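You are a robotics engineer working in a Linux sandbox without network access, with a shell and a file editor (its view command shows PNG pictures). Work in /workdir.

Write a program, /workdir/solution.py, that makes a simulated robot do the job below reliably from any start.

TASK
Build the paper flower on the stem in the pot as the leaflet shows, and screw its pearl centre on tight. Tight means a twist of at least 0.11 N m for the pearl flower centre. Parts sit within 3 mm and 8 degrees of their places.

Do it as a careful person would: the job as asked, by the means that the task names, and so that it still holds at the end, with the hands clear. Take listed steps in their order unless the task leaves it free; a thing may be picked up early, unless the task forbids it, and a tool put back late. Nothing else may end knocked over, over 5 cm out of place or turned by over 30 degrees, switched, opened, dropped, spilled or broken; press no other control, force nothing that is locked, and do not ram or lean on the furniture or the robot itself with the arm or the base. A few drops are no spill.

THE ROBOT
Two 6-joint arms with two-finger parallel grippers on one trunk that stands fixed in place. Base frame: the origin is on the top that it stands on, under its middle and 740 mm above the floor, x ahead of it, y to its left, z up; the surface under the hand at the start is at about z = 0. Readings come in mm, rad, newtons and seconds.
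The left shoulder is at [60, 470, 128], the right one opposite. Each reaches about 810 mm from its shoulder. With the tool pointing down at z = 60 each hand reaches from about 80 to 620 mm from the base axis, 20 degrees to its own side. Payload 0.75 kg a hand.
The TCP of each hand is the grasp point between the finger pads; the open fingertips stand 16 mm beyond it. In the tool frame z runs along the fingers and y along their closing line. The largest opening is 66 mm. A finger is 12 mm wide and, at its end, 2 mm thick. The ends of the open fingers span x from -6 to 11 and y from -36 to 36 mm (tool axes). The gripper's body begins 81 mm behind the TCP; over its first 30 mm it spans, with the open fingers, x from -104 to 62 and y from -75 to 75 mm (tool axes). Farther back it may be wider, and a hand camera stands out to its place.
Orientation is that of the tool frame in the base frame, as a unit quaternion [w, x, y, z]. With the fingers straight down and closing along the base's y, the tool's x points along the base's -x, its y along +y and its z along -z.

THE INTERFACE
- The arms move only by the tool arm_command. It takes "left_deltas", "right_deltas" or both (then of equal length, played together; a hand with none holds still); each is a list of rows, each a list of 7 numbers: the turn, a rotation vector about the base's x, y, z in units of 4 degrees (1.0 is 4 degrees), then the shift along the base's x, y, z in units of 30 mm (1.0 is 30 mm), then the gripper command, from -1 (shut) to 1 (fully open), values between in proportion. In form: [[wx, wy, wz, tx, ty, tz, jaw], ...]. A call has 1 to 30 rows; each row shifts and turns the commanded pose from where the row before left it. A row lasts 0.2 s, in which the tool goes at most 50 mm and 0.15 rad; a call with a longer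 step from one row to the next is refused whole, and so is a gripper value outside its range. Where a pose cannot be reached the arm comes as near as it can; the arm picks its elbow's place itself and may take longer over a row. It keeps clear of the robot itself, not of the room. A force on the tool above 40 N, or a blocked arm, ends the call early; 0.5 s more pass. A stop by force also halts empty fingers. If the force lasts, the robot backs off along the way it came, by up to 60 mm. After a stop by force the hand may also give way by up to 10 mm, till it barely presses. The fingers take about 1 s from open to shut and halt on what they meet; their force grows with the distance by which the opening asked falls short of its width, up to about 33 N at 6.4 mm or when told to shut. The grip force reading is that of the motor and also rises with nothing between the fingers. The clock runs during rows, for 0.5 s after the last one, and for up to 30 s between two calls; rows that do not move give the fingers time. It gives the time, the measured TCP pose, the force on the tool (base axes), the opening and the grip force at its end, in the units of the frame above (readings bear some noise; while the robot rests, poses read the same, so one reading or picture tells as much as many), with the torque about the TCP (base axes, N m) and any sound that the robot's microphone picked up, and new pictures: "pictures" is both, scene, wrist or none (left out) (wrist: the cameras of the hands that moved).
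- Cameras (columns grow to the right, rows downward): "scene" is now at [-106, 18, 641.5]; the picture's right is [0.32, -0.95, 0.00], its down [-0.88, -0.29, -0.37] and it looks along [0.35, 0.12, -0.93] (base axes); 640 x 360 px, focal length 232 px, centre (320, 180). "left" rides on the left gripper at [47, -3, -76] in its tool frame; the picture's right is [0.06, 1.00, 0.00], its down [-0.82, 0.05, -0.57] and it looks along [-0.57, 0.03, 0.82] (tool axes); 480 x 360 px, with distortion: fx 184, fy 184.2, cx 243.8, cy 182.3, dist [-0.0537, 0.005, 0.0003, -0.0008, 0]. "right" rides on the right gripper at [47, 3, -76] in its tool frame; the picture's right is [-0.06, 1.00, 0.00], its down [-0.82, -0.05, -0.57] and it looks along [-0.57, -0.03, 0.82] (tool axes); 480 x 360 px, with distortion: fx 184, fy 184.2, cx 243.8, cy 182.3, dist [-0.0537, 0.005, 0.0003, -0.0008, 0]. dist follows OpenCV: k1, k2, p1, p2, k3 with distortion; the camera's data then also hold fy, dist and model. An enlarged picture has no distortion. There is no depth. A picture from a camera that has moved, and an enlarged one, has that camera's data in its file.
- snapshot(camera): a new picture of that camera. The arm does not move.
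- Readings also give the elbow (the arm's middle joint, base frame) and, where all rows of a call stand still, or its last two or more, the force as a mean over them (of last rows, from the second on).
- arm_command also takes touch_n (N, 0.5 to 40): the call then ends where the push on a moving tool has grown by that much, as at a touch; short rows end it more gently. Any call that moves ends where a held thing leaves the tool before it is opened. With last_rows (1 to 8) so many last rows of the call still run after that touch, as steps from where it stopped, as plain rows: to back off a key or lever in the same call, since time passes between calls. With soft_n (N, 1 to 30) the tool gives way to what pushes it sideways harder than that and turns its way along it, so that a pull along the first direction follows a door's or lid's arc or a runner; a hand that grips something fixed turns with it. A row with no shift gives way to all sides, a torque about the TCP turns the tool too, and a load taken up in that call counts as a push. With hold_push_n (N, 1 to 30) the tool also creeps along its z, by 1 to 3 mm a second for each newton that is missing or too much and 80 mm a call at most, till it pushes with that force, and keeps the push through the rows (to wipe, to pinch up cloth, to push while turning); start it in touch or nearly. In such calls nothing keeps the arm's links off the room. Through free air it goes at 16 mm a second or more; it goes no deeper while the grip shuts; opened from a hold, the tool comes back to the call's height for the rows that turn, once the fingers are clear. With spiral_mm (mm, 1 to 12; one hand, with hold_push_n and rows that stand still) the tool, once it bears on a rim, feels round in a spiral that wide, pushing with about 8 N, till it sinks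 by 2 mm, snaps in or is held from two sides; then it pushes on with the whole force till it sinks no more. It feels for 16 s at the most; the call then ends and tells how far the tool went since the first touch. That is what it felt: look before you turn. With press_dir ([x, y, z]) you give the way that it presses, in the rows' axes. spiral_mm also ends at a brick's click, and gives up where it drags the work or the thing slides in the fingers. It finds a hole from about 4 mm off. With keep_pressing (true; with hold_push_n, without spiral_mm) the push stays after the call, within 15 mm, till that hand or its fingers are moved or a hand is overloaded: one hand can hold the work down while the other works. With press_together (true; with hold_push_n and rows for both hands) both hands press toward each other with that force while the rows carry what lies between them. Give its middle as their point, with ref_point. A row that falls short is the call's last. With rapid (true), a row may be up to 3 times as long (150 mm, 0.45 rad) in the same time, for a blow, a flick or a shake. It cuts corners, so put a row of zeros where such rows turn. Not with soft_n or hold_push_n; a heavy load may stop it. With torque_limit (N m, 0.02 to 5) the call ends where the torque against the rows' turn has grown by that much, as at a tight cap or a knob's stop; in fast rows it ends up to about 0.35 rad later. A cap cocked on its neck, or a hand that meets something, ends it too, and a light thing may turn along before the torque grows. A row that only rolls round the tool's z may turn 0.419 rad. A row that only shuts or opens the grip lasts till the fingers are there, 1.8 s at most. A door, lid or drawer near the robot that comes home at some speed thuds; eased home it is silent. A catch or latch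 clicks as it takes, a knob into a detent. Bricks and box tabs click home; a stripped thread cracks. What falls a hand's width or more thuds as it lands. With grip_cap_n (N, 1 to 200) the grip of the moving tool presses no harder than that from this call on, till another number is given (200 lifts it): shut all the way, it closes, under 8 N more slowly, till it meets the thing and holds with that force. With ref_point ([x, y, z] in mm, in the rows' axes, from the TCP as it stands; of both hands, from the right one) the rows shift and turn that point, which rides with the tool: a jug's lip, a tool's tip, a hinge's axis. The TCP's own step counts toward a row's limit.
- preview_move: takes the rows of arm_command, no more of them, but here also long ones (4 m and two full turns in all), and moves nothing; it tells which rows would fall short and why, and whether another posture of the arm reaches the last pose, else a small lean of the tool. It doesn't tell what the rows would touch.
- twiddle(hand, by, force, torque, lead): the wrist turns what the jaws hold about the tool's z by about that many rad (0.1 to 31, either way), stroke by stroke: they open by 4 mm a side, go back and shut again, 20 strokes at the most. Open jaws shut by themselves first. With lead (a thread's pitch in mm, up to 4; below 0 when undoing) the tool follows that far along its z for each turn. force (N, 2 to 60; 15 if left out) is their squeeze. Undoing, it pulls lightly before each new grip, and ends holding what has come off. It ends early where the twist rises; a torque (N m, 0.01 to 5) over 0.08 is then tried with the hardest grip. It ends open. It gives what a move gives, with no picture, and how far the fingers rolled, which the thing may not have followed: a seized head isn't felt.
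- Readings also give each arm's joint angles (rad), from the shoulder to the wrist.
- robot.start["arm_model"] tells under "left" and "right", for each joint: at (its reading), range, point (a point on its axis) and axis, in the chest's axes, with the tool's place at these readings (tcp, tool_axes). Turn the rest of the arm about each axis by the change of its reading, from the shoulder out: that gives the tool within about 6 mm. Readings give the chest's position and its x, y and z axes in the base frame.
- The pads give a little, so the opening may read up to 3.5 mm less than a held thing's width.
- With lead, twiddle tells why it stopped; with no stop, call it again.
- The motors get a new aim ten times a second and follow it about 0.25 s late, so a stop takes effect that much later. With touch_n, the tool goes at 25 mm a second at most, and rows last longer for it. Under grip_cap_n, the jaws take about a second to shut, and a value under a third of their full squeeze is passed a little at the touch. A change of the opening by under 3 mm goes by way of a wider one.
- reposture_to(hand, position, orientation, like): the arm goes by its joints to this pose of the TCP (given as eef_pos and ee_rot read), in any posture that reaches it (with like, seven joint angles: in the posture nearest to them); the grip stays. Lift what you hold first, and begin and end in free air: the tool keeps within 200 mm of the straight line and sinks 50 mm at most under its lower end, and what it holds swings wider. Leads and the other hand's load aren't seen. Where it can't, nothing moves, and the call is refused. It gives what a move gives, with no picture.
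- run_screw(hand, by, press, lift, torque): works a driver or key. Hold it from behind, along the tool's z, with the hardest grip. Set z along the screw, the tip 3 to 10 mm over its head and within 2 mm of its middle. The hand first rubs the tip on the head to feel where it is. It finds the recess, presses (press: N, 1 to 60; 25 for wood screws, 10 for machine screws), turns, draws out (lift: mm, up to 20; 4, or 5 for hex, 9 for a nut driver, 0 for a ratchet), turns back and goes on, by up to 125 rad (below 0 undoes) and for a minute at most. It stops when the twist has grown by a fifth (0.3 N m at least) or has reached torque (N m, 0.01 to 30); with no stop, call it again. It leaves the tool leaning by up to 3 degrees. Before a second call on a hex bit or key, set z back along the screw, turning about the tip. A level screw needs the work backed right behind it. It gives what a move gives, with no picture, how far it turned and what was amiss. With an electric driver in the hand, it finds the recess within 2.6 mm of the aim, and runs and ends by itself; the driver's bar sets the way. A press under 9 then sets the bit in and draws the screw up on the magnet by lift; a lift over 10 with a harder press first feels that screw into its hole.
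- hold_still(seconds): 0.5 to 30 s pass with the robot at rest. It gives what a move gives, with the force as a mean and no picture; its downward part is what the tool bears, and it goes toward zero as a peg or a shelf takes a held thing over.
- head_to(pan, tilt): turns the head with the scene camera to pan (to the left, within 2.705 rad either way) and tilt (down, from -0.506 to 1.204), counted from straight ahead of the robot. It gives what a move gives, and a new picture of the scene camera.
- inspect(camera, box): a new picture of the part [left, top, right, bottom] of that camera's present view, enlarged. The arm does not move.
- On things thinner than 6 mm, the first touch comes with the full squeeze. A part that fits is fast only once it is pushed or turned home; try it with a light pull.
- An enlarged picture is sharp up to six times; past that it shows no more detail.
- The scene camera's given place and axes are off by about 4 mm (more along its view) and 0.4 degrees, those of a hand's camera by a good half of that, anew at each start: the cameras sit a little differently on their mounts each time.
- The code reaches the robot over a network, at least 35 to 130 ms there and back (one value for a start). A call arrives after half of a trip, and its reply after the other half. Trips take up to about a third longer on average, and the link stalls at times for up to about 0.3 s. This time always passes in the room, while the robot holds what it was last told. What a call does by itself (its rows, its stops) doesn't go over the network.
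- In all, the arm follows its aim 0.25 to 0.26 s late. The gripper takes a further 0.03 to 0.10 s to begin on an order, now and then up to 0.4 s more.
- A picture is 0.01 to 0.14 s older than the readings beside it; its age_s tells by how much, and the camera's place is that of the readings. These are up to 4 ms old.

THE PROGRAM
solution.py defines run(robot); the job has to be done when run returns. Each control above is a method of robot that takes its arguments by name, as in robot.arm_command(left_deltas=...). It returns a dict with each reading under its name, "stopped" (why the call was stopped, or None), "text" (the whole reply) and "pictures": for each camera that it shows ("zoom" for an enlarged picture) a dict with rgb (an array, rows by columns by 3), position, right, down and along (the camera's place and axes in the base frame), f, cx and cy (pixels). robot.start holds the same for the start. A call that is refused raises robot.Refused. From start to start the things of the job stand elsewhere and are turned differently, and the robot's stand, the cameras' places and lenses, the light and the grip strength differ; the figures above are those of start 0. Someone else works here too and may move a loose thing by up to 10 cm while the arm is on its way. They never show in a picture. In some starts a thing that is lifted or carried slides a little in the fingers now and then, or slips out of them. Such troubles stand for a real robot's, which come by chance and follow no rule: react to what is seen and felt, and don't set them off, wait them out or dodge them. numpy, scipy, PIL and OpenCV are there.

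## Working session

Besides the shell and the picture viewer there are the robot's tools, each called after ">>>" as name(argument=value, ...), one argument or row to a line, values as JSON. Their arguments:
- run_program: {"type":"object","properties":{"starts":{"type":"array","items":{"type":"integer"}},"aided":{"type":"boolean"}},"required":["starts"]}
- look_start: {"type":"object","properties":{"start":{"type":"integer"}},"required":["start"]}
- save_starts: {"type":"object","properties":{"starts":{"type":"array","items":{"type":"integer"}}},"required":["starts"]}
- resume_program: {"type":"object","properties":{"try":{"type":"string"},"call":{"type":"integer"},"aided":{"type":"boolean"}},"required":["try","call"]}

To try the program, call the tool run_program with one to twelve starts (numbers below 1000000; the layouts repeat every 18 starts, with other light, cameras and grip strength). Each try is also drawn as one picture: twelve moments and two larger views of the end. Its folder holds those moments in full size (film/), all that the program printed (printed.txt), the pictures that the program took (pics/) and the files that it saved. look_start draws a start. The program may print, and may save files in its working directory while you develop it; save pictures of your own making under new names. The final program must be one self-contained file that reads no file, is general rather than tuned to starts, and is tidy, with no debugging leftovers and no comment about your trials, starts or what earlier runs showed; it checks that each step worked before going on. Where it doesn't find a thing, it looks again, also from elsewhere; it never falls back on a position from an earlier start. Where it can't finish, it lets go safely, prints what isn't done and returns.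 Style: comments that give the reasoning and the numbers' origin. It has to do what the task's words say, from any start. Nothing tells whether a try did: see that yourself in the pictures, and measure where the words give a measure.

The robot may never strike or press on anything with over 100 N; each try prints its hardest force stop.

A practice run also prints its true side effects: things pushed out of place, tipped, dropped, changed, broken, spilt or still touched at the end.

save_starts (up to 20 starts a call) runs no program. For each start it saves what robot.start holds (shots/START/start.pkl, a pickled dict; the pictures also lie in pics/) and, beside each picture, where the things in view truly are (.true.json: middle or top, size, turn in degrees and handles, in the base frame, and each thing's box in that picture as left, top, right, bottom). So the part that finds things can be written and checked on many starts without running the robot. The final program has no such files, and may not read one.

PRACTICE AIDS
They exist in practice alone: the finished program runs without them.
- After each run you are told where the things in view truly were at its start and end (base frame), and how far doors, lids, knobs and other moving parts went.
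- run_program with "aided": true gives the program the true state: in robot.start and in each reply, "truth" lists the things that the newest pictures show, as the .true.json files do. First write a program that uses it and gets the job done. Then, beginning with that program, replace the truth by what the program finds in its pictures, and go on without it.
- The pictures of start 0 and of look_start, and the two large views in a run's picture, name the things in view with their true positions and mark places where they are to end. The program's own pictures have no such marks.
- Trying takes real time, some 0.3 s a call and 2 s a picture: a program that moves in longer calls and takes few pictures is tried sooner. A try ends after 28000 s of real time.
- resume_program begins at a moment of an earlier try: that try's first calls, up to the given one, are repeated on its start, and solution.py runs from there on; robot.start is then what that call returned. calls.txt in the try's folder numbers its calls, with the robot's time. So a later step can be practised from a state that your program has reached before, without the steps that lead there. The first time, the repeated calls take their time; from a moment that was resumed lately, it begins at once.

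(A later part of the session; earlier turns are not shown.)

View /workdir/pics/m1.png

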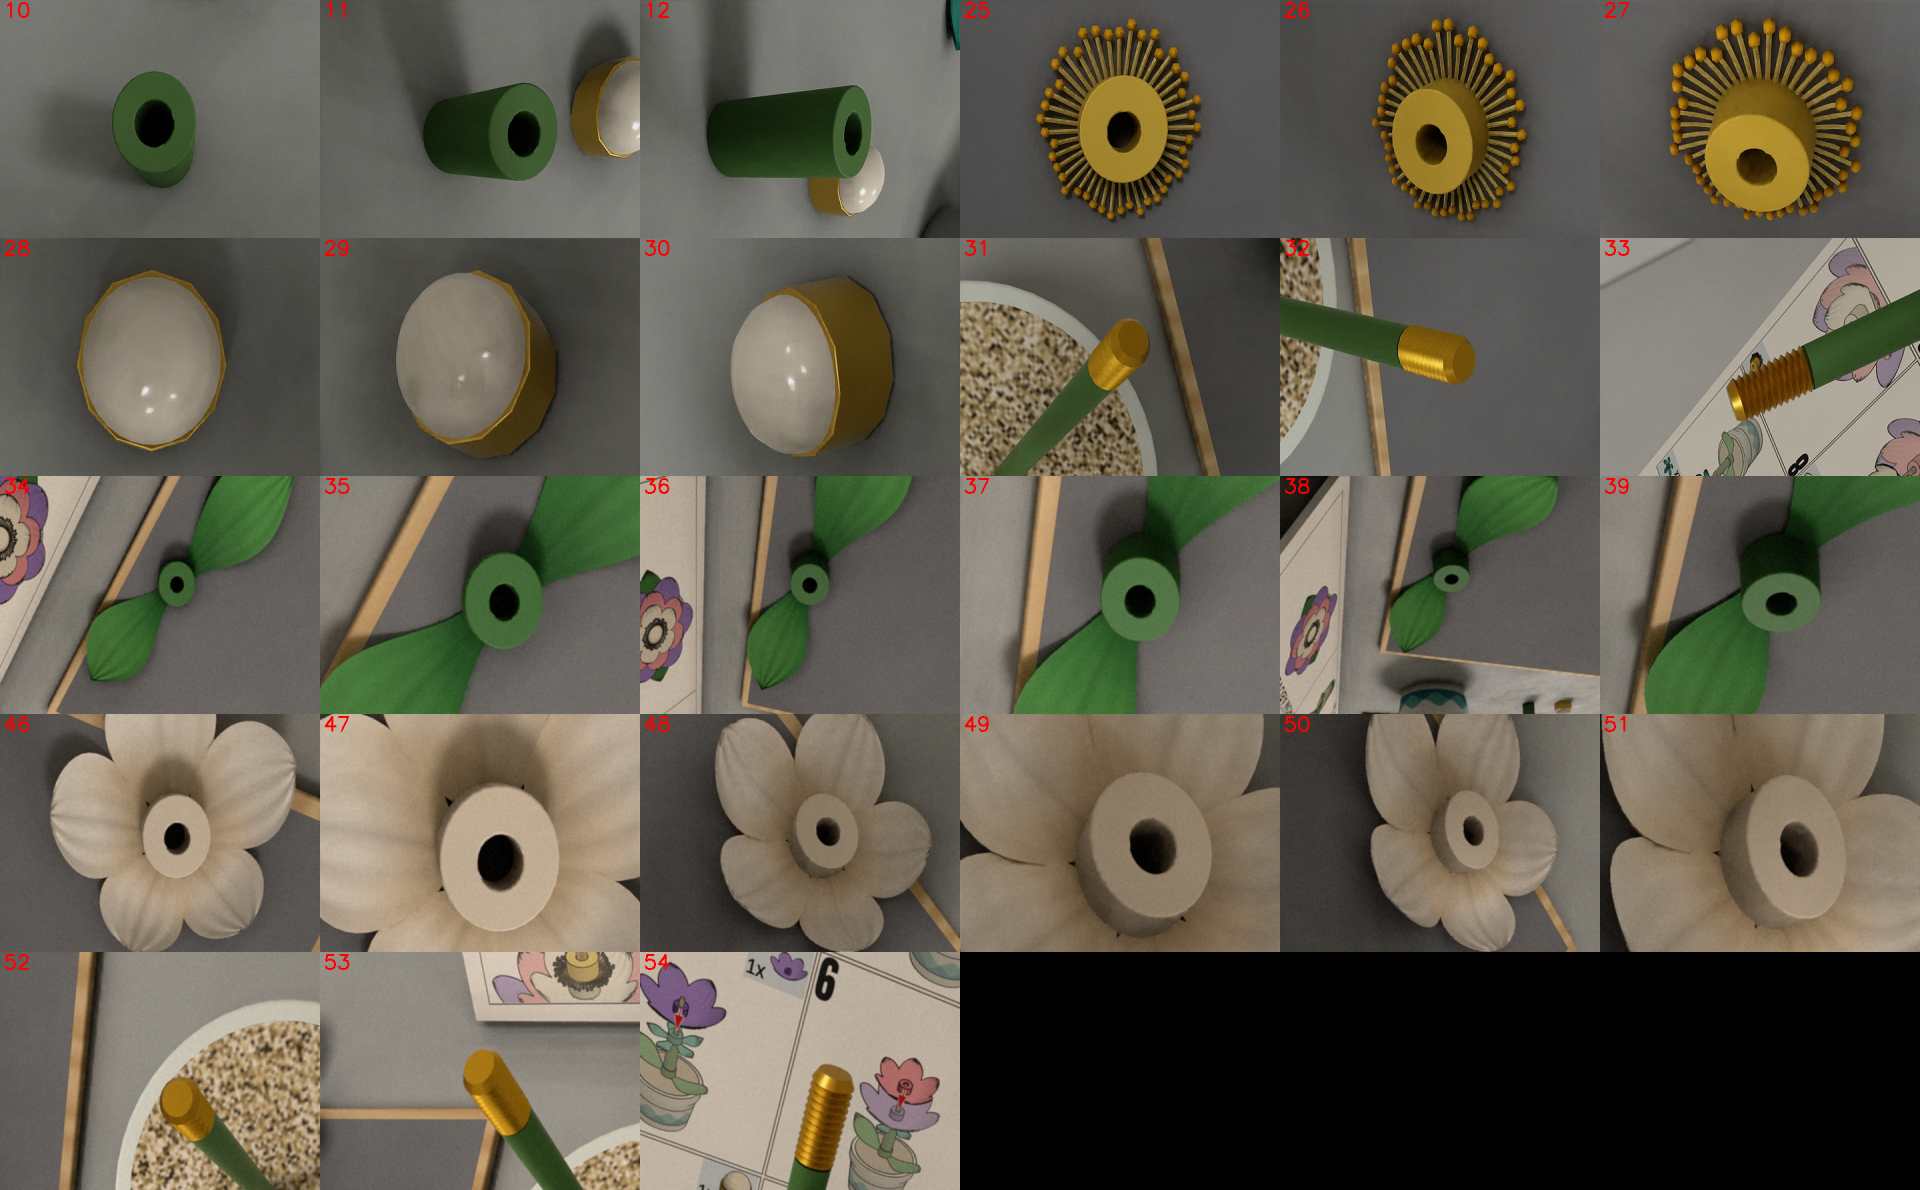

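```bash
cd /workdir && ls && cat src/10_geom.py
```

```text
an.py
c3.py
c4.py
cal1.py
cal2.py
cal6.pkl
dev
fr.py
lay.py
lib.py
mont.py
pics
runs
shots
solution.py
src
start0
import itertools

import cv2
import numpy as np
from scipy import ndimage
from scipy.spatial.transform import Rotation

# ------------------------------------------------------------------------------------------------
# Geometry. Millimetres and radians; a pose is a 4 x 4 matrix, and most helpers take stacks of them.
# ------------------------------------------------------------------------------------------------

DEG = np.pi / 180
UP = np.array([0.0, 0.0, 1.0])
norm = np.linalg.norm


def unit(v):
    return v / (norm(v, axis=-1, keepdims=True) + 1e-12)


def wrap(angle, period=2 * np.pi):
    return (angle + period / 2) % period - period / 2


def turn(axis, angle):
    """Turn about the x, y or z axis (0, 1, 2)."""
    angle = np.asarray(angle, float)
    pose = np.zeros(angle.shape + (4, 4))
    i, j = (axis + 1) % 3, (axis + 2) % 3
    pose[..., axis, axis] = pose[..., 3, 3] = 1
    pose[..., i, i] = pose[..., j, j] = np.cos(angle)
    pose[..., j, i] = np.sin(angle)
    pose[..., i, j] = -pose[..., j, i]
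    return pose


def shift(x=0.0, y=0.0, z=0.0):
    offset = np.stack(np.broadcast_arrays(x, y, z), -1)
    pose = np.tile(np.eye(4), offset.shape[:-1] + (1, 1))
    pose[..., :3, 3] = offset
    return pose


def motion(six):
    """Pose from a rotation vector and a shift."""
    pose = np.eye(4)
    pose[:3, :3] = cv2.Rodrigues(np.array(six[:3], float))[0]
    pose[:3, 3] = six[3:]
    return pose


def rotvec(pose):
    return Rotation.from_matrix(pose[..., :3, :3]).as_rotvec()


def inverse(pose):
    return np.linalg.inv(pose)


def apply(pose, points):
    points = np.asarray(points, float)
    if points.ndim == 1:
        return pose[..., :3, :3] @ points + pose[..., :3, 3]
    return points @ np.swapaxes(pose[..., :3, :3], -1, -2) + pose[..., None, :3, 3]


def between(a, b, share):
    """The pose that share of the way from a to b, on a straight line."""
    pose = a @ motion([*rotvec(inverse(a) @ b) * share, 0, 0, 0])
    pose[:3, 3] += (b - a)[:3, 3] * share
    return pose


def tilt_of(pose):
    return np.arccos(np.clip(pose[..., 2, 2], -1, 1))


def yaw_of(pose):
    """Turn about the vertical that is left when the pose is stood upright the shortest way."""
    return np.arctan2(pose[1, 0] - pose[0, 1], pose[0, 0] + pose[1, 1])


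def circle(radius, z, count):
    angle = np.arange(count) * 2 * np.pi / count
    return np.c_[radius * np.cos(angle), radius * np.sin(angle), np.full(count, float(z))]


class Chain:
    """One arm as robot.start["arm_model"] gives it: a turret, two links and a ball wrist."""

    JOINTS = [0, 1, 3, 4, 5, 6]  # the third of the seven readings is a fixed dummy

    def __init__(self, start, hand):
        model = start["arm_model"][hand]
        points = np.array(model["point"])
        upper = points[3] - points[1]
        self.limits = np.array(model["range"])[self.JOINTS]
        self.sense = model["axis"][0][2]  # the arms mirror each other
        self.shoulder = points[1] + np.round(start["chest position"])
        self.upper, self.fore = norm(upper), norm(points[5] - points[3])
        self.hand = norm(model["tcp"] - points[5])
        self.crank = np.arctan2(np.cross(model["axis"][1], UP) @ upper, upper[2]) - model["at"][1]

    def links(self, q):
        """Elbow point, wrist point and tool pose."""
        q = np.moveaxis(np.asarray(q, float), -1, 0)
        turret = turn(2, self.sense * q[0])
        elbow = self.shoulder + (turret @ turn(1, q[1] + self.crank))[..., :3, 2] * self.upper
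        fore = turret @ turn(1, q[1] + q[2])
        wrist = elbow + fore[..., :3, 2] * self.fore
        tool = fore @ turn(2, self.sense * q[3]) @ turn(1, q[4]) @ turn(2, self.sense * q[5])
        tool[..., :3, 3] = wrist + tool[..., :3, 2] * self.hand
        return elbow, wrist, tool

    def forward(self, q):
        return self.links(q)[2]

    def solve(self, tool):
        """Joint angles with the elbow up and the wrist bent forward. Out of reach, the elbow comes out straight."""
        reach = tool[..., :3, 3] - tool[..., :3, 2] * self.hand - self.shoulder
        heading = np.arctan2(reach[..., 1], reach[..., 0])
        cosine = ((reach ** 2).sum(-1) - self.upper ** 2 - self.fore ** 2) / (2 * self.upper * self.fore)
        bend = np.arccos(np.clip(cosine, -1, 1))
        lean = (np.arctan2(norm(reach[..., :2], axis=-1), reach[..., 2])
                - np.arctan2(self.fore * np.sin(bend), self.upper + self.fore * np.cos(bend)))
        rest = turn(1, -lean - bend) @ turn(2, -heading) @ tool
        return np.stack([self.sense * heading, lean - self.crank, bend + self.crank,
                         self.sense * np.arctan2(rest[..., 1, 2], rest[..., 0, 2]), tilt_of(rest),
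                         self.sense * np.arctan2(rest[..., 2, 1], -rest[..., 2, 0])], -1)

    def levers(self, q):
        """How far the weight hangs out beyond the shoulder and the elbow, in metres."""
        elbow, wrist, tool = self.links(q)
        out = turn(2, self.sense * np.asarray(q)[..., 0])[..., :3, 0]
        hand = (wrist + tool[..., :3, 3]) / 2
        fore = ((wrist + hand) / 2 - elbow) * out
        return np.stack([((elbow - self.shoulder) * out + 0.6 * fore).sum(-1), fore.sum(-1)], -1) / 1000

    def wrist_levers(self, q):
        """How fast the hand's direction sinks with the forearm's roll and with the wrist's bend."""
        q = np.moveaxis(np.asarray(q, float), -1, 0)
        pitch = q[1] + q[2]
        return np.stack([-np.sin(pitch) * np.sin(q[3]) * np.sin(q[4]),
                         np.cos(pitch) * np.sin(q[4]) + np.sin(pitch) * np.cos(q[3]) * np.cos(q[4])], -1)
```

```bash
cd /workdir && cat src/20_calib.py
```

```text
# ------------------------------------------------------------------------------------------------
# Pictures, and the calibration that turns the motors' readings into true poses
# ------------------------------------------------------------------------------------------------

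HANDS = ("left", "right")
BOARD_SIZES = ((290, 300), (290, 260))  # the two work boards, along x and y
BOARD_TOP = 6.0
BOARD_BORDER = 5.5  # width of the wooden strip round each board


def read_pose(picture):
    pose = shift(*picture["position"])
    axes = np.array([picture["right"], picture["down"], picture["along"]]).T
    pose[:3, :3] = Rotation.from_matrix(axes).as_matrix()
    return pose


def sample(image, pixels):
    """Bilinear samples of an image; zero outside it."""
    flat = np.nan_to_num(pixels.reshape(-1, 2), nan=-9).astype(np.float32)
    rows = -(-len(flat) // 1024) + 1  # cv2.remap takes no very long rows
    values = cv2.remap(image, np.resize(flat, (rows, 1024, 2)), None, cv2.INTER_LINEAR)
    return values.reshape(rows * 1024, -1)[:len(flat)].reshape(pixels.shape[:-1] + image.shape[2:])


def blur(image, sigma):
    return cv2.GaussianBlur(image.astype(np.float32), (0, 0), sigma)


def disc(radius):
    return cv2.getStructuringElement(cv2.MORPH_ELLIPSE, (2 * int(radius) + 1,) * 2)


def robust_fit(misses, x, spread, rounds):
    """Gauss-Newton with Cauchy weights. misses(x) counts in standard deviations; x is expected
    within spread of zero. Gives the best x and its covariance."""
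    for _ in range(rounds):
        miss = misses(x)
        slope = np.stack([misses(x + step) - miss for step in np.diag(spread * 1e-4)], 1) * 1e4
        weighted = slope.T / (1 + (miss / 2) ** 2)
        covariance = inverse(weighted @ slope + np.eye(len(x)))
        x = x - spread * (covariance @ (weighted @ miss + x / spread))
    return x, covariance * np.outer(spread, spread)


class View:
    """A picture with its lens. Its pose follows the calibration as that improves."""

    def __init__(self, picture, camera, calibration):
        self.camera, self.calibration = camera, calibration
        self.rgb = np.asarray(picture["rgb"], np.float32)
        self.size = np.array(self.rgb.shape[1::-1])
        self.f = np.array([picture["f"], picture.get("fy", picture["f"])])
        self.centre = np.array([picture["cx"], picture["cy"]]) - 0.5  # pixel middles are whole numbers here
        self.dist = np.array(picture.get("dist", np.zeros(5)), float)
        self.read = read_pose(picture)
        if camera in HANDS:
            self.q = calibration.chains[camera].solve(self.read @ inverse(calibration.mounts[camera]))
        self.pose = calibration.camera_poses([self])[0]

    @property
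    def eye(self):
        return self.pose[:3, 3]

    def to_pixels(self, local):
        """Pixels of points given in the camera's own axes."""
        xy = np.clip(local[..., :2] / np.maximum(local[..., 2:], 1.0), -3, 3)
        if self.dist.any():
            k1, k2, p1, p2, _ = self.dist
            r2 = (xy ** 2).sum(-1, keepdims=True)
            xy = xy * (1 + k1 * r2 + k2 * r2 ** 2 + 2 * xy @ [[p2], [p1]]) + r2 * [p2, p1]
        return xy * self.f + self.centre

    def project(self, points, pose=None):
        return self.to_pixels(apply(inverse(self.pose if pose is None else pose), points))

    def rays(self, pixels):
        xy = (np.asarray(pixels, float) - self.centre) / self.f
        xy = cv2.undistortPoints(xy.reshape(-1, 1, 2), np.eye(3), self.dist).reshape(xy.shape)
        return unit(xy @ self.pose[:3, :2].T + self.pose[:3, 2])

    def on_level(self, pixels, z):
        rays = self.rays(pixels)
        return self.eye + rays * (z - self.eye[2]) / np.minimum(rays[..., 2:], -1e-3)

    def scale(self, point):
        """Pixels per millimetre at that point."""
        return self.f[0] / max((point - self.eye) @ self.pose[:3, 2], 30.0)

    def inside(self, pixels, margin=0):
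        return ((pixels >= margin) & (pixels <= self.size - 1 - margin)).all(-1)


class Calibration:
    """The hands truly stand some degrees off their readings. That is well described by a zero error
    of each joint, some sag under weight, the seat of each arm's foot and that of each camera. All are fitted
    together to the wooden borders of the two boards, as seen by all three cameras."""

    # Expected size of: joint zeros, sag of shoulder and elbow per metre of lever, sag of the wrist,
    # the camera's turn and shift on its mount, the turn and shift of the arm's foot.
    ARM = np.r_[np.array([0.6, 0.5, 0.7, 3, 2.5, 3.5, 0.7, 0.8, 0.2]) * DEG,
                [0.25 * DEG] * 3, [2.5] * 3, [0.3 * DEG] * 3, [2.0] * 3]
    SCENE = np.r_[[0.4 * DEG] * 3, 4, 4, 6]
    BOARD = np.r_[2 * DEG, 12, 12]
    SPREAD = np.r_[ARM, ARM, SCENE, BOARD, BOARD]
    SLOTS = {"left": slice(0, 21), "right": slice(21, 42), "scene": slice(42, 48), "boards": slice(48, 54)}

    def __init__(self, start):
        self.chains = {hand: Chain(start, hand) for hand in HANDS}
        self.mounts = {hand: inverse(self.read_tool(hand, start)) @ read_pose(start["pictures"][hand])
                       for hand in HANDS}
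        self.x = np.zeros(len(self.SPREAD))
        self.covariance = np.diag(self.SPREAD ** 2)
        self.boards = []
        self.sightings = []

    def read_tool(self, hand, reply):
        tool = self.chains[hand].forward(np.array(reply[hand + "_joint angles"])[Chain.JOINTS])
        tool[:3, 3] = reply[hand + "_eef_pos"]  # given more finely than the joint angles
        return tool

    def joint_error(self, hand, q, x):
        arm, chain = x[self.SLOTS[hand]], self.chains[hand]
        error = np.zeros(np.shape(q)) + arm[:6]
        error[..., 1:3] += arm[6:8] * chain.levers(q)
        error[..., 3:5] += arm[8] * chain.wrist_levers(q)
        return error

    def foot(self, hand, x):
        place = self.chains[hand].shoulder[:2]
        return shift(*place) @ motion(x[self.SLOTS[hand]][15:]) @ shift(*-place)

    def true_tool(self, hand, q, x=None):
        x = self.x if x is None else x
        return self.foot(hand, x) @ self.chains[hand].forward(q + self.joint_error(hand, q, x))

    def joints_for(self, hand, tool):
        """The readings at which the tool truly has this pose."""
        q = self.chains[hand].solve(inverse(self.foot(hand, self.x)) @ tool)
        return q - self.joint_error(hand, q - self.x[self.SLOTS[hand]][:6], self.x)

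    def mount(self, hand, x=None):
        x = self.x if x is None else x
        return self.mounts[hand] @ motion(x[self.SLOTS[hand]][9:15])

    def camera_poses(self, views, x=None):
        """True poses of some views of one camera."""
        x = self.x if x is None else x
        camera = views[0].camera
        if camera == "scene":
            return np.array([view.read for view in views]) @ motion(x[self.SLOTS[camera]])
        return self.true_tool(camera, np.array([view.q for view in views]), x) @ self.mount(camera, x)

    @staticmethod
    def border(size, along=0.0, inset=BOARD_BORDER / 2):
        """Points round a board's top face, in the board's axes."""
        corners = np.array([[1, 1, 0], [-1, 1, 0], [-1, -1, 0], [1, -1, 0]]) * (np.r_[size, 0] / 2 - inset)
        shares = np.linspace(0.04, 0.96, 30)[:, None] + along
        return np.concatenate([a + (b - a) * shares for a, b in zip(corners, np.roll(corners, -1, 0))])

    def board_poses(self, x=None):
        x = self.x if x is None else x
        return [board @ shift(dx, dy) @ turn(2, yaw)
                for board, (yaw, dx, dy) in zip(self.boards, x[self.SLOTS["boards"]].reshape(2, 3))]

    def border_points(self, x, eyes, along=0.0):
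        """The middle of the wood as seen from these places: from outside, the side face shows too."""
        inner, outer = (np.concatenate([apply(pose, self.border(size, along, inset))
                                        for pose, size in zip(self.board_poses(x), BOARD_SIZES)])
                        for inset in (BOARD_BORDER, 0))
        side_shows = ((eyes[..., None, :] - outer) * (outer - inner)).sum(-1, keepdims=True) > 0
        return (inner + outer - side_shows * UP * BOARD_TOP) / 2

    @staticmethod
    def woodiness(view):
        """Bright where a narrow strip is yellower than what lies on both sides of it."""
        red, green, blue = np.moveaxis(blur(view.rgb, 0.7), -1, 0)
        yellow = ((red + green) / 2 - blue) * 140 / np.percentile(green, 70)
        return np.clip(cv2.morphologyEx(yellow.astype(np.float32), cv2.MORPH_TOPHAT, disc(9)), 0, 80)

    def find_boards(self, view):
        """Match each board's outline against a plan of the table (2 mm cells) made from a scene view."""
        grid = np.stack(np.meshgrid(np.arange(0, 660, 2.0), np.arange(-620, 560, 2.0), [BOARD_TOP], indexing="ij"), -1)
        plan = sample(np.minimum(self.woodiness(view), 25), view.project(grid[:, :, 0]))
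        plan = blur(plan, 1.5) - blur(plan, 6)
        self.boards = []
        for size in BOARD_SIZES:
            found = []
            for yaw in np.arange(-44, 45) * DEG:
                cells = np.round(apply(turn(2, yaw), self.border(size))[:, :2] / 2).astype(int)
                outline = np.zeros((221, 221), np.float32)
                outline[tuple((cells + 110).T)] = 1 / len(cells)
                _, score, _, (j, i) = cv2.minMaxLoc(cv2.filter2D(plan, -1, outline, borderType=cv2.BORDER_CONSTANT))
                found.append((score, shift(*grid[i, j, 0]) @ turn(2, yaw)))
            score, pose = max(found, key=lambda entry: entry[0])
            if score < 3:
                return False
            self.boards.append(pose)
            plan[(abs(apply(inverse(pose), grid[:, :, 0])[..., :2]) < np.array(size) / 2 + 6).all(-1)] = 0
        return True

    def pose_covariance(self, view):
        back = inverse(self.camera_poses([view])[0])
        moves = np.array([back @ self.camera_poses([view], self.x + step)[0] for step in np.diag(self.SPREAD * 1e-3)])
        slope = np.c_[rotvec(moves), moves[:, :3, 3]].T / (self.SPREAD * 1e-3)
        return slope @ self.covariance @ slope.T + np.diag([0.1 * DEG] * 3 + [0.5] * 3) ** 2

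    def add(self, view):
        """Find the borders in this view and fit everything anew. Tells whether the view was of use."""
        wood = self.woodiness(view)
        pose, covariance = self.camera_poses([view])[0], self.pose_covariance(view)
        points, ahead = self.border_points(self.x, pose[:3, 3]), self.border_points(self.x, pose[:3, 3], 0.005)

        # The best of many likely poses brings each border within reach of the search across it.
        ridges = blur(np.minimum(wood, 30), 2.5) - blur(np.minimum(wood, 30), 8)
        root = np.linalg.cholesky(covariance)
        draws = np.random.default_rng(0).normal(size=(2500, 6))
        best = np.zeros(6)
        for width in (1.3, 0.4, 0.15):
            tries = best + draws * width
            poses = pose @ np.array([motion(root @ draw) for draw in tries])
            scores = sample(ridges, view.project(points, poses)).sum(1) - 2 * (tries ** 2).sum(1)
            best = tries[scores.argmax()]

        smooth = blur(wood, 1.3)
        robot = cv2.dilate((view.rgb.max(2) < 0.4 * np.percentile(view.rgb, 70)).astype(np.float32), disc(3))
        for reach in (7, 4, 3):
            now = pose @ motion(root @ best)
            pixels = view.project(points, now)
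            normals = unit(view.project(ahead, now) - pixels)[:, ::-1] * [1, -1]
            steps = np.arange(-reach, reach + 1.0)
            profiles = sample(smooth, pixels[:, None] + normals[:, None] * steps[:, None])
            offsets, heights = peaks(profiles)
            seen = (heights > 14) & view.inside(pixels, 8) & (sample(robot, pixels) == 0)
            if seen.sum() < 25:
                return False
            targets, normals = (pixels + normals * (offsets - reach)[:, None])[seen], normals[seen]

            def misses(draw):
                return ((view.project(points[seen], pose @ motion(root @ draw)) - targets) * normals).sum(1) / 0.4

            best, _ = robust_fit(misses, best, np.ones(6), 4)
        if self.sightings and ((abs(misses(best)) < 2).sum() < max(25, 0.6 * seen.sum()) or norm(best) > 7):
            return False
        self.sightings.append((view, seen, targets, normals))
        self.x, self.covariance = robust_fit(self.misses, self.x, self.SPREAD, 8)
        view.pose = self.camera_poses([view])[0]
        return True

    def misses(self, x):
        misses = []
        for camera in ("scene",) + HANDS:
            sightings = [sighting for sighting in self.sightings if sighting[0].camera == camera]
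            if sightings:
                poses = self.camera_poses([sighting[0] for sighting in sightings], x)
                misses += [((view.project(points[seen], pose) - targets) * normals).sum(1) / 0.4
                           for (view, seen, targets, normals), pose, points
                           in zip(sightings, poses, self.border_points(x, poses[:, :3, 3]))]
        return np.concatenate(misses)


def peaks(profiles):
    """Place (between samples) and height of each row's maximum; height 0 where that is at an end."""
    index = profiles.argmax(1)
    inner = np.clip(index, 1, profiles.shape[1] - 2)
    before, top, after = (profiles[np.arange(len(profiles)), inner + step] for step in (-1, 0, 1))
    fraction = np.clip((after - before) / np.maximum(2 * (2 * top - before - after), 1e-6), -0.5, 0.5)
    return inner + fraction, np.where(index == inner, top, 0)
```

```bash
cd /workdir && cat src/30_motion.py
```

```text
# ------------------------------------------------------------------------------------------------
# Moving the arms
# ------------------------------------------------------------------------------------------------

class Setback(Exception):
    """A step did not work. The caller looks again and retries, or gives up."""


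FULL_OPENING = 66.0
# The hand without its fingers as balls (x, y, z, radius in tool axes), read off side views of it:
# rail, camera, bracket, motor, wrist.
HAND_BALLS = np.array([[2, y, -86, 22] for y in (-60, -30, 0, 30, 60)]
                      + [[52, 0, -83, 12], [33, 0, -88, 10], [-89, 0, -116, 30], [-55, 0, -122, 22],
                         [-10, 0, -115, 30], [0, 0, -160, 38], [0, 0, -200, 40]], float)
# One finger; y counts outward from its pad.
FINGER_BALLS = np.array([[2, 1, 11, 5], [2, 4, 0, 10], [2, 9, -20, 17], [2, 14, -46, 27]], float)
# What is fixed to the bench, as upright cylinders (x, y, radius, bottom, top): the foot, clamp and
# leaning pole of the head's mast, and the arms' feet.
FIXTURES = np.array([[0, 0, 52, 0, 25], [0, 0, 40, 0, 95]]
                    + [[-0.25 * z + 10, 0, 32, z, z + 60] for z in range(60, 660, 60)]
                    + [[60, y, radius, 0, top] for y in (-470, 470) for radius, top in ((102, 22), (68, 170))], float)
# Boxes (low corner, high corner): the back wall, the side wall, and the neighbour's end of the bench.
KEEP_OUT = np.array([[[735, -999, 0], [999, 999, 999]], [[-999, -999, 0], [999, -640, 999]],
                     [[195, 445, 0], [600, 999, 50]], [[205, 460, 0], [600, 999, 130]]], float)
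LEAFLET_SIZE = (420, 297)  # A3
LEAFLET_STAND = shift(z=8) @ turn(1, 30 * DEG)  # its easel, seen from the middle of the lower edge


def box_gap(points, low, high):
    beyond = np.maximum(low - points, points - high)
    return norm(np.maximum(beyond, 0), axis=-1) + np.minimum(beyond.max(-1), 0)


class Room:
    """What the arms have to keep clear of."""

    def __init__(self):
        self.leaflet = None
        self.things = {}  # name: upright cylinders
        self.arms = {}

    def gap(self, balls, hand=None, ignore=()):
        """Least distance between a set of balls and the things on the bench."""
        points = balls[..., :3]
        gap = np.min([box_gap(points, *box) for box in KEEP_OUT], 0)
        if self.leaflet is not None:
            half, height = LEAFLET_SIZE[0] / 2, LEAFLET_SIZE[1]
            gap = np.minimum(gap, box_gap(apply(inverse(self.leaflet), points), [0, -half, -8], [200, half, height]))
        for x, y, radius, bottom, top in np.concatenate(
                [FIXTURES] + [shape for name, shape in self.things.items() if name not in ignore]):
            aside = np.hypot(points[..., 0] - x, points[..., 1] - y) - radius
            above = np.maximum(points[..., 2] - top, bottom - points[..., 2])
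            gap = np.minimum(gap, np.where((aside > 0) & (above > 0), np.hypot(aside, above), np.maximum(aside, above)))
        for other in self.arms.values():
            if hand not in (None, other.hand):
                for *centre, radius in other.balls(other.q, FULL_OPENING):
                    gap = np.minimum(gap, norm(points - centre, axis=-1) - radius - 10)
        return (gap - balls[..., 3]).min(-1)


class Arm:
    """One arm, steered by its joints so that their friction can be allowed for."""

    def __init__(self, robot, hand, calibration, room):
        self.robot, self.hand, self.calibration, self.room = robot, hand, calibration, room
        self.chain = calibration.chains[hand]
        self.side = np.sign(self.chain.shoulder[1])
        self.opening = FULL_OPENING  # as last ordered
        self.load = np.zeros((0, 4))  # balls of what is held, in tool axes
        self.note(robot.start)
        self.aim = self.q - np.mean(self.dead_band(self.q), 0)  # where the motors are taken to be aiming
        room.arms[hand] = self

    def note(self, reply):
        self.q = self.chain.solve(self.calibration.read_tool(self.hand, reply))
        self.width = reply[self.hand + "_gripper_width"]

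    @property
    def tool(self):
        return self.calibration.true_tool(self.hand, self.q)

    def joints_for(self, tool):
        return self.calibration.joints_for(self.hand, tool)

    def dead_band(self, q):
        """Reading minus aim of each joint after turning up, and after turning down (measured by
        stepping each to and fro). In between, friction holds the joint."""
        low = np.zeros(np.shape(q)) + [-4.5, -8, -2, -4, -3, -6.5]
        high = np.zeros(np.shape(q)) + [0.8, 10, 15, 2.5, 6.5, 0.5]
        lever = self.chain.levers(q)[..., 0]
        low[..., 1] += 35 * lever
        high[..., 1] += 95 * lever
        return low / 1000, high / 1000

    def balls(self, q, opening, load=None):
        """Fingers, hand, forearm, upper arm and load as balls in the base frame."""
        fingers = (FINGER_BALLS + [0, opening / 2, 0, 0])[:, None] * [[1, 1, 1, 1], [1, -1, 1, 1]]
        local = np.concatenate([fingers.reshape(-1, 4), HAND_BALLS, self.load if load is None else load])
        elbow, wrist, _ = self.chain.links(q)
        links = ([wrist + (elbow - wrist) * share for share in (0.15, 0.3, 0.5, 0.75, 1)]
                 + [elbow + (self.chain.shoulder - elbow) * 0.3])
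        centres = np.concatenate([np.stack(links, -2),
                                  apply(self.calibration.true_tool(self.hand, q), local[:, :3])], -2)
        radii = np.broadcast_to(np.r_[36, 34, 30, 34, 42, 34, local[:, 3]], centres.shape[:-1])
        return np.concatenate([centres, radii[..., None]], -1)

    def reserve(self, q):
        """How far (rad) the posture is from a joint's end, a straight elbow or a straight wrist."""
        ends = np.minimum(q - self.chain.limits[:, 0], self.chain.limits[:, 1] - q).min(-1)
        return np.min([ends - 0.04, q[..., 2] - self.chain.crank - 0.3, q[..., 4] - 0.3], 0)

    def clearance(self, q, opening=None, load=None, ignore=(), floor=True):
        """Least distance (mm) of the arm from the room and from itself; far below 0 if out of reach.
        Without floor, the fingertips and the load may come down to the bench."""
        balls = self.balls(q, max(self.opening, self.width) if opening is None else opening, load)
        body = balls[..., 10:14 + len(HAND_BALLS), :]  # from the fingers' roots to the wrist
        low = balls if floor else body
        gap = np.minimum(self.room.gap(balls, self.hand, ignore), (low[..., 2] - low[..., 3]).min(-1))
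        for k in range(3):
            apart = norm(body[..., :-3, :3] - balls[..., k:k + 1, :3], axis=-1) - body[..., :-3, 3]
            gap = np.minimum(gap, 3 * (apart.min(-1) - balls[..., k, 3]))  # known well, so it counts threefold
        return np.where(self.reserve(q) > 0, gap, -999)

    def follow(self, path, **options):
        """Play joint waypoints, one a row. A joint that is to turn is aimed at the edge of its dead band,
        any other at the middle, where it stays put."""
        held, sense, aims = self.q.copy(), np.zeros(6), [self.aim]
        for q in path:
            turning = (abs(q - held) > 0.001) | ((q - held) * sense > 0)
            sense = np.where(turning, np.sign(q - held), sense)
            held = np.where(turning, q, held)
            low, high = self.dead_band(held)
            aim = held - (low + high) / 2 + sense * (high - low) / 2
            aims += list(self.spaced(aims[-1], aim, 48, 0.145))
        for first in range(0, len(aims) - 1, 30):
            part = np.array(aims[first:first + 31])
            poses = self.chain.forward(part)
            rows = np.c_[rotvec(poses[1:] @ inverse(poses[:-1])) / (4 * DEG), np.diff(poses[:, :3, 3], axis=0) / 30,
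                         np.full(len(part) - 1, 2 * self.opening / FULL_OPENING - 1)]
            before = self.q
            reply = self.robot.arm_command(**{self.hand + "_deltas": rows.tolist()}, **options)
            self.note(reply)
            self.aim = part[-1]
            if reply["stopped"] or "out of reach" in reply["text"]:
                self.lose_aim()
                break
        return reply

    def lose_aim(self):
        """The robot has set the aim by itself, to about where the arm is."""
        self.aim = self.q - self.dead_band(self.q)[0]

    def mend_aim(self, before):
        """After a free move, each joint that turned shows where the motors are really aiming."""
        low, high = self.dead_band(self.q)
        lag = self.q - self.aim
        expected = np.where(self.q - before > 0.003, low, np.where(self.q - before < -0.003, high, np.clip(lag, low, high)))
        surprise = lag - expected
        self.aim = self.aim + surprise - 0.7 * np.clip(surprise, -0.008, 0.008)  # stick-slip scatters by that much

    def spaced(self, start, end, stride, angle):
        """Waypoints after start, so close that the tool moves by stride (mm) and angle at most."""
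        poses = self.chain.forward(np.linspace(start, end, 9))
        need = max(norm(np.diff(poses[:, :3, 3], axis=0), axis=1).max() / stride,
                   norm(rotvec(poses[1:] @ inverse(poses[:-1])), axis=1).max() / angle, abs(end - start).max() / 8 / 0.15)
        return np.linspace(start, end, int(need * 8) + 2)[1:]

    def free_move(self, path):
        before = self.q if len(path) < 3 else path[-3]
        reply = self.follow(path)
        if reply["stopped"]:
            raise Setback(f"the {self.hand} arm was stopped: {reply['stopped']}")
        self.mend_aim(before if len(path) < 3 else before + self.q - path[-1])

    def line_to(self, tool, stride):
        start = self.tool
        count = int(max(norm((tool - start)[:3, 3]) / stride, norm(rotvec(tool @ inverse(start))) / 0.08)) + 1
        path = self.joints_for(np.array([between(start, tool, (k + 1) / count) for k in range(count)]))
        if self.reserve(path).min() < min(self.reserve(self.q), 0) - 0.12:
            raise Setback(f"the {self.hand} arm cannot reach that far")
        return path

    def glide(self, tool, stride=12.0):
        """Move the tool on a straight line."""
        self.free_move(self.line_to(tool, stride))

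    def route(self, goal):
        """Corners of a clear way through joint space: direct, or by one or two postures in between."""
        ends = np.array([self.q, goal])
        margins = np.minimum(self.clearance(ends) - 2, 20)
        places = self.chain.forward(ends)[:, :3, 3]

        def clear(a, b):
            # 20 mm are kept, except next to an end that itself has less.
            path = np.linspace(a, b, 28, axis=-2)
            away = norm(self.chain.forward(path)[..., None, :3, 3] - places, axis=-1)
            return (self.clearance(path) > np.minimum((margins + away / 6).min(-1), 20)).all(-1)

        def length(a, b):
            return norm((a - b) * [3, 3, 2, 1, 1, 0.7], axis=-1)

        if clear(*ends):
            return [goal]
        random = np.random.default_rng(0)
        vias = (self.q + (goal - self.q) * random.uniform(-0.1, 1.1, (1500, 6)) + random.uniform(0.1, 1, (1500, 1))
                * random.normal([0, -0.4, 0, 0, 0, 0], [0.3, 0.3, 0.4, 0.3, 0.4, 0.3], (1500, 6)))
        vias = vias[self.clearance(vias) > 20]
        vias = vias[np.argsort(length(self.q, vias) + length(vias, goal))]
        firsts, seconds = [], []
        for batch in np.array_split(vias, 30):
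            there, back = clear(self.q, batch), clear(batch, goal)
            if (there & back).any():
                return [batch[there & back][0], goal]
            firsts, seconds = firsts + list(batch[there][:2]), seconds + list(batch[back][:2])
            if len(firsts) > 5 and len(seconds) > 5 or batch is vias[-1:]:
                pairs = np.array(list(itertools.product(firsts[-6:], seconds[-6:])))
                pairs = pairs[clear(pairs[:, 0], pairs[:, 1])]
                if len(pairs):
                    return [*pairs[0], goal]
        raise Setback(f"no clear way for the {self.hand} arm")

    def travel(self, goal):
        """Go to a posture by a clear way."""
        for _ in range(3):
            corners = [self.q] + self.route(goal)
            path = np.concatenate([self.spaced(a, b, 35, 0.125) for a, b in zip(corners, corners[1:])])
            self.free_move(path)
            if abs(self.q - goal).max() < 0.03:
                return
        raise Setback(f"the {self.hand} arm does not get to its goal")

    def park(self):
        """Up and out to its own side, where the arm hides nothing from the head."""
        goal = self.chain.solve(shift(250, 480 * self.side, 300) @ turn(1, 165 * DEG))
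        if abs(self.q - goal).max() > 0.1:
            self.travel(goal)

    def set_opening(self, opening):
        self.opening = opening
        rows = [[0.0] * 6 + [2 * opening / FULL_OPENING - 1]] * 2
        self.note(self.robot.arm_command(**{self.hand + "_deltas": rows}))


class Eyes:
    """Takes pictures."""

    def __init__(self, robot, calibration, room):
        self.robot, self.calibration, self.room = robot, calibration, room
        self.wide = {camera: View(picture, camera, calibration) for camera, picture in robot.start["pictures"].items()}

    def turn_head(self, pan, tilt):
        picture = self.robot.head_to(pan=pan, tilt=tilt)["pictures"]["scene"]
        self.wide["scene"] = View(picture, "scene", self.calibration)
        return self.wide["scene"]

    def snapshot(self, camera):
        self.wide[camera] = View(self.robot.snapshot(camera=camera)["pictures"][camera], camera, self.calibration)
        return self.wide[camera]

    def zoom(self, camera, points):
        """An enlarged picture that holds these points."""
        wide = self.wide[camera]
        if camera == "scene":
            pose = self.calibration.camera_poses([wide])[0]
        else:
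            pose = self.room.arms[camera].tool @ self.calibration.mount(camera)
        pixels = np.clip(wide.project(points, pose), 0, wide.size)
        size = wide.size * np.clip((np.ptp(pixels, axis=0) / wide.size).max(), 1 / 6, 0.95)  # sharp up to six times
        corner = np.clip((pixels.min(0) + pixels.max(0) - size) / 2, 0, wide.size - size)
        box = np.round(np.r_[corner, corner + size]).astype(int).tolist()
        return View(self.robot.inspect(camera=camera, box=box)["pictures"]["zoom"], camera, self.calibration)

    def zoom_on(self, camera, centre, radius):
        return self.zoom(camera, centre + np.r_[circle(radius, 0, 12), [UP * radius, -UP * radius]])
```

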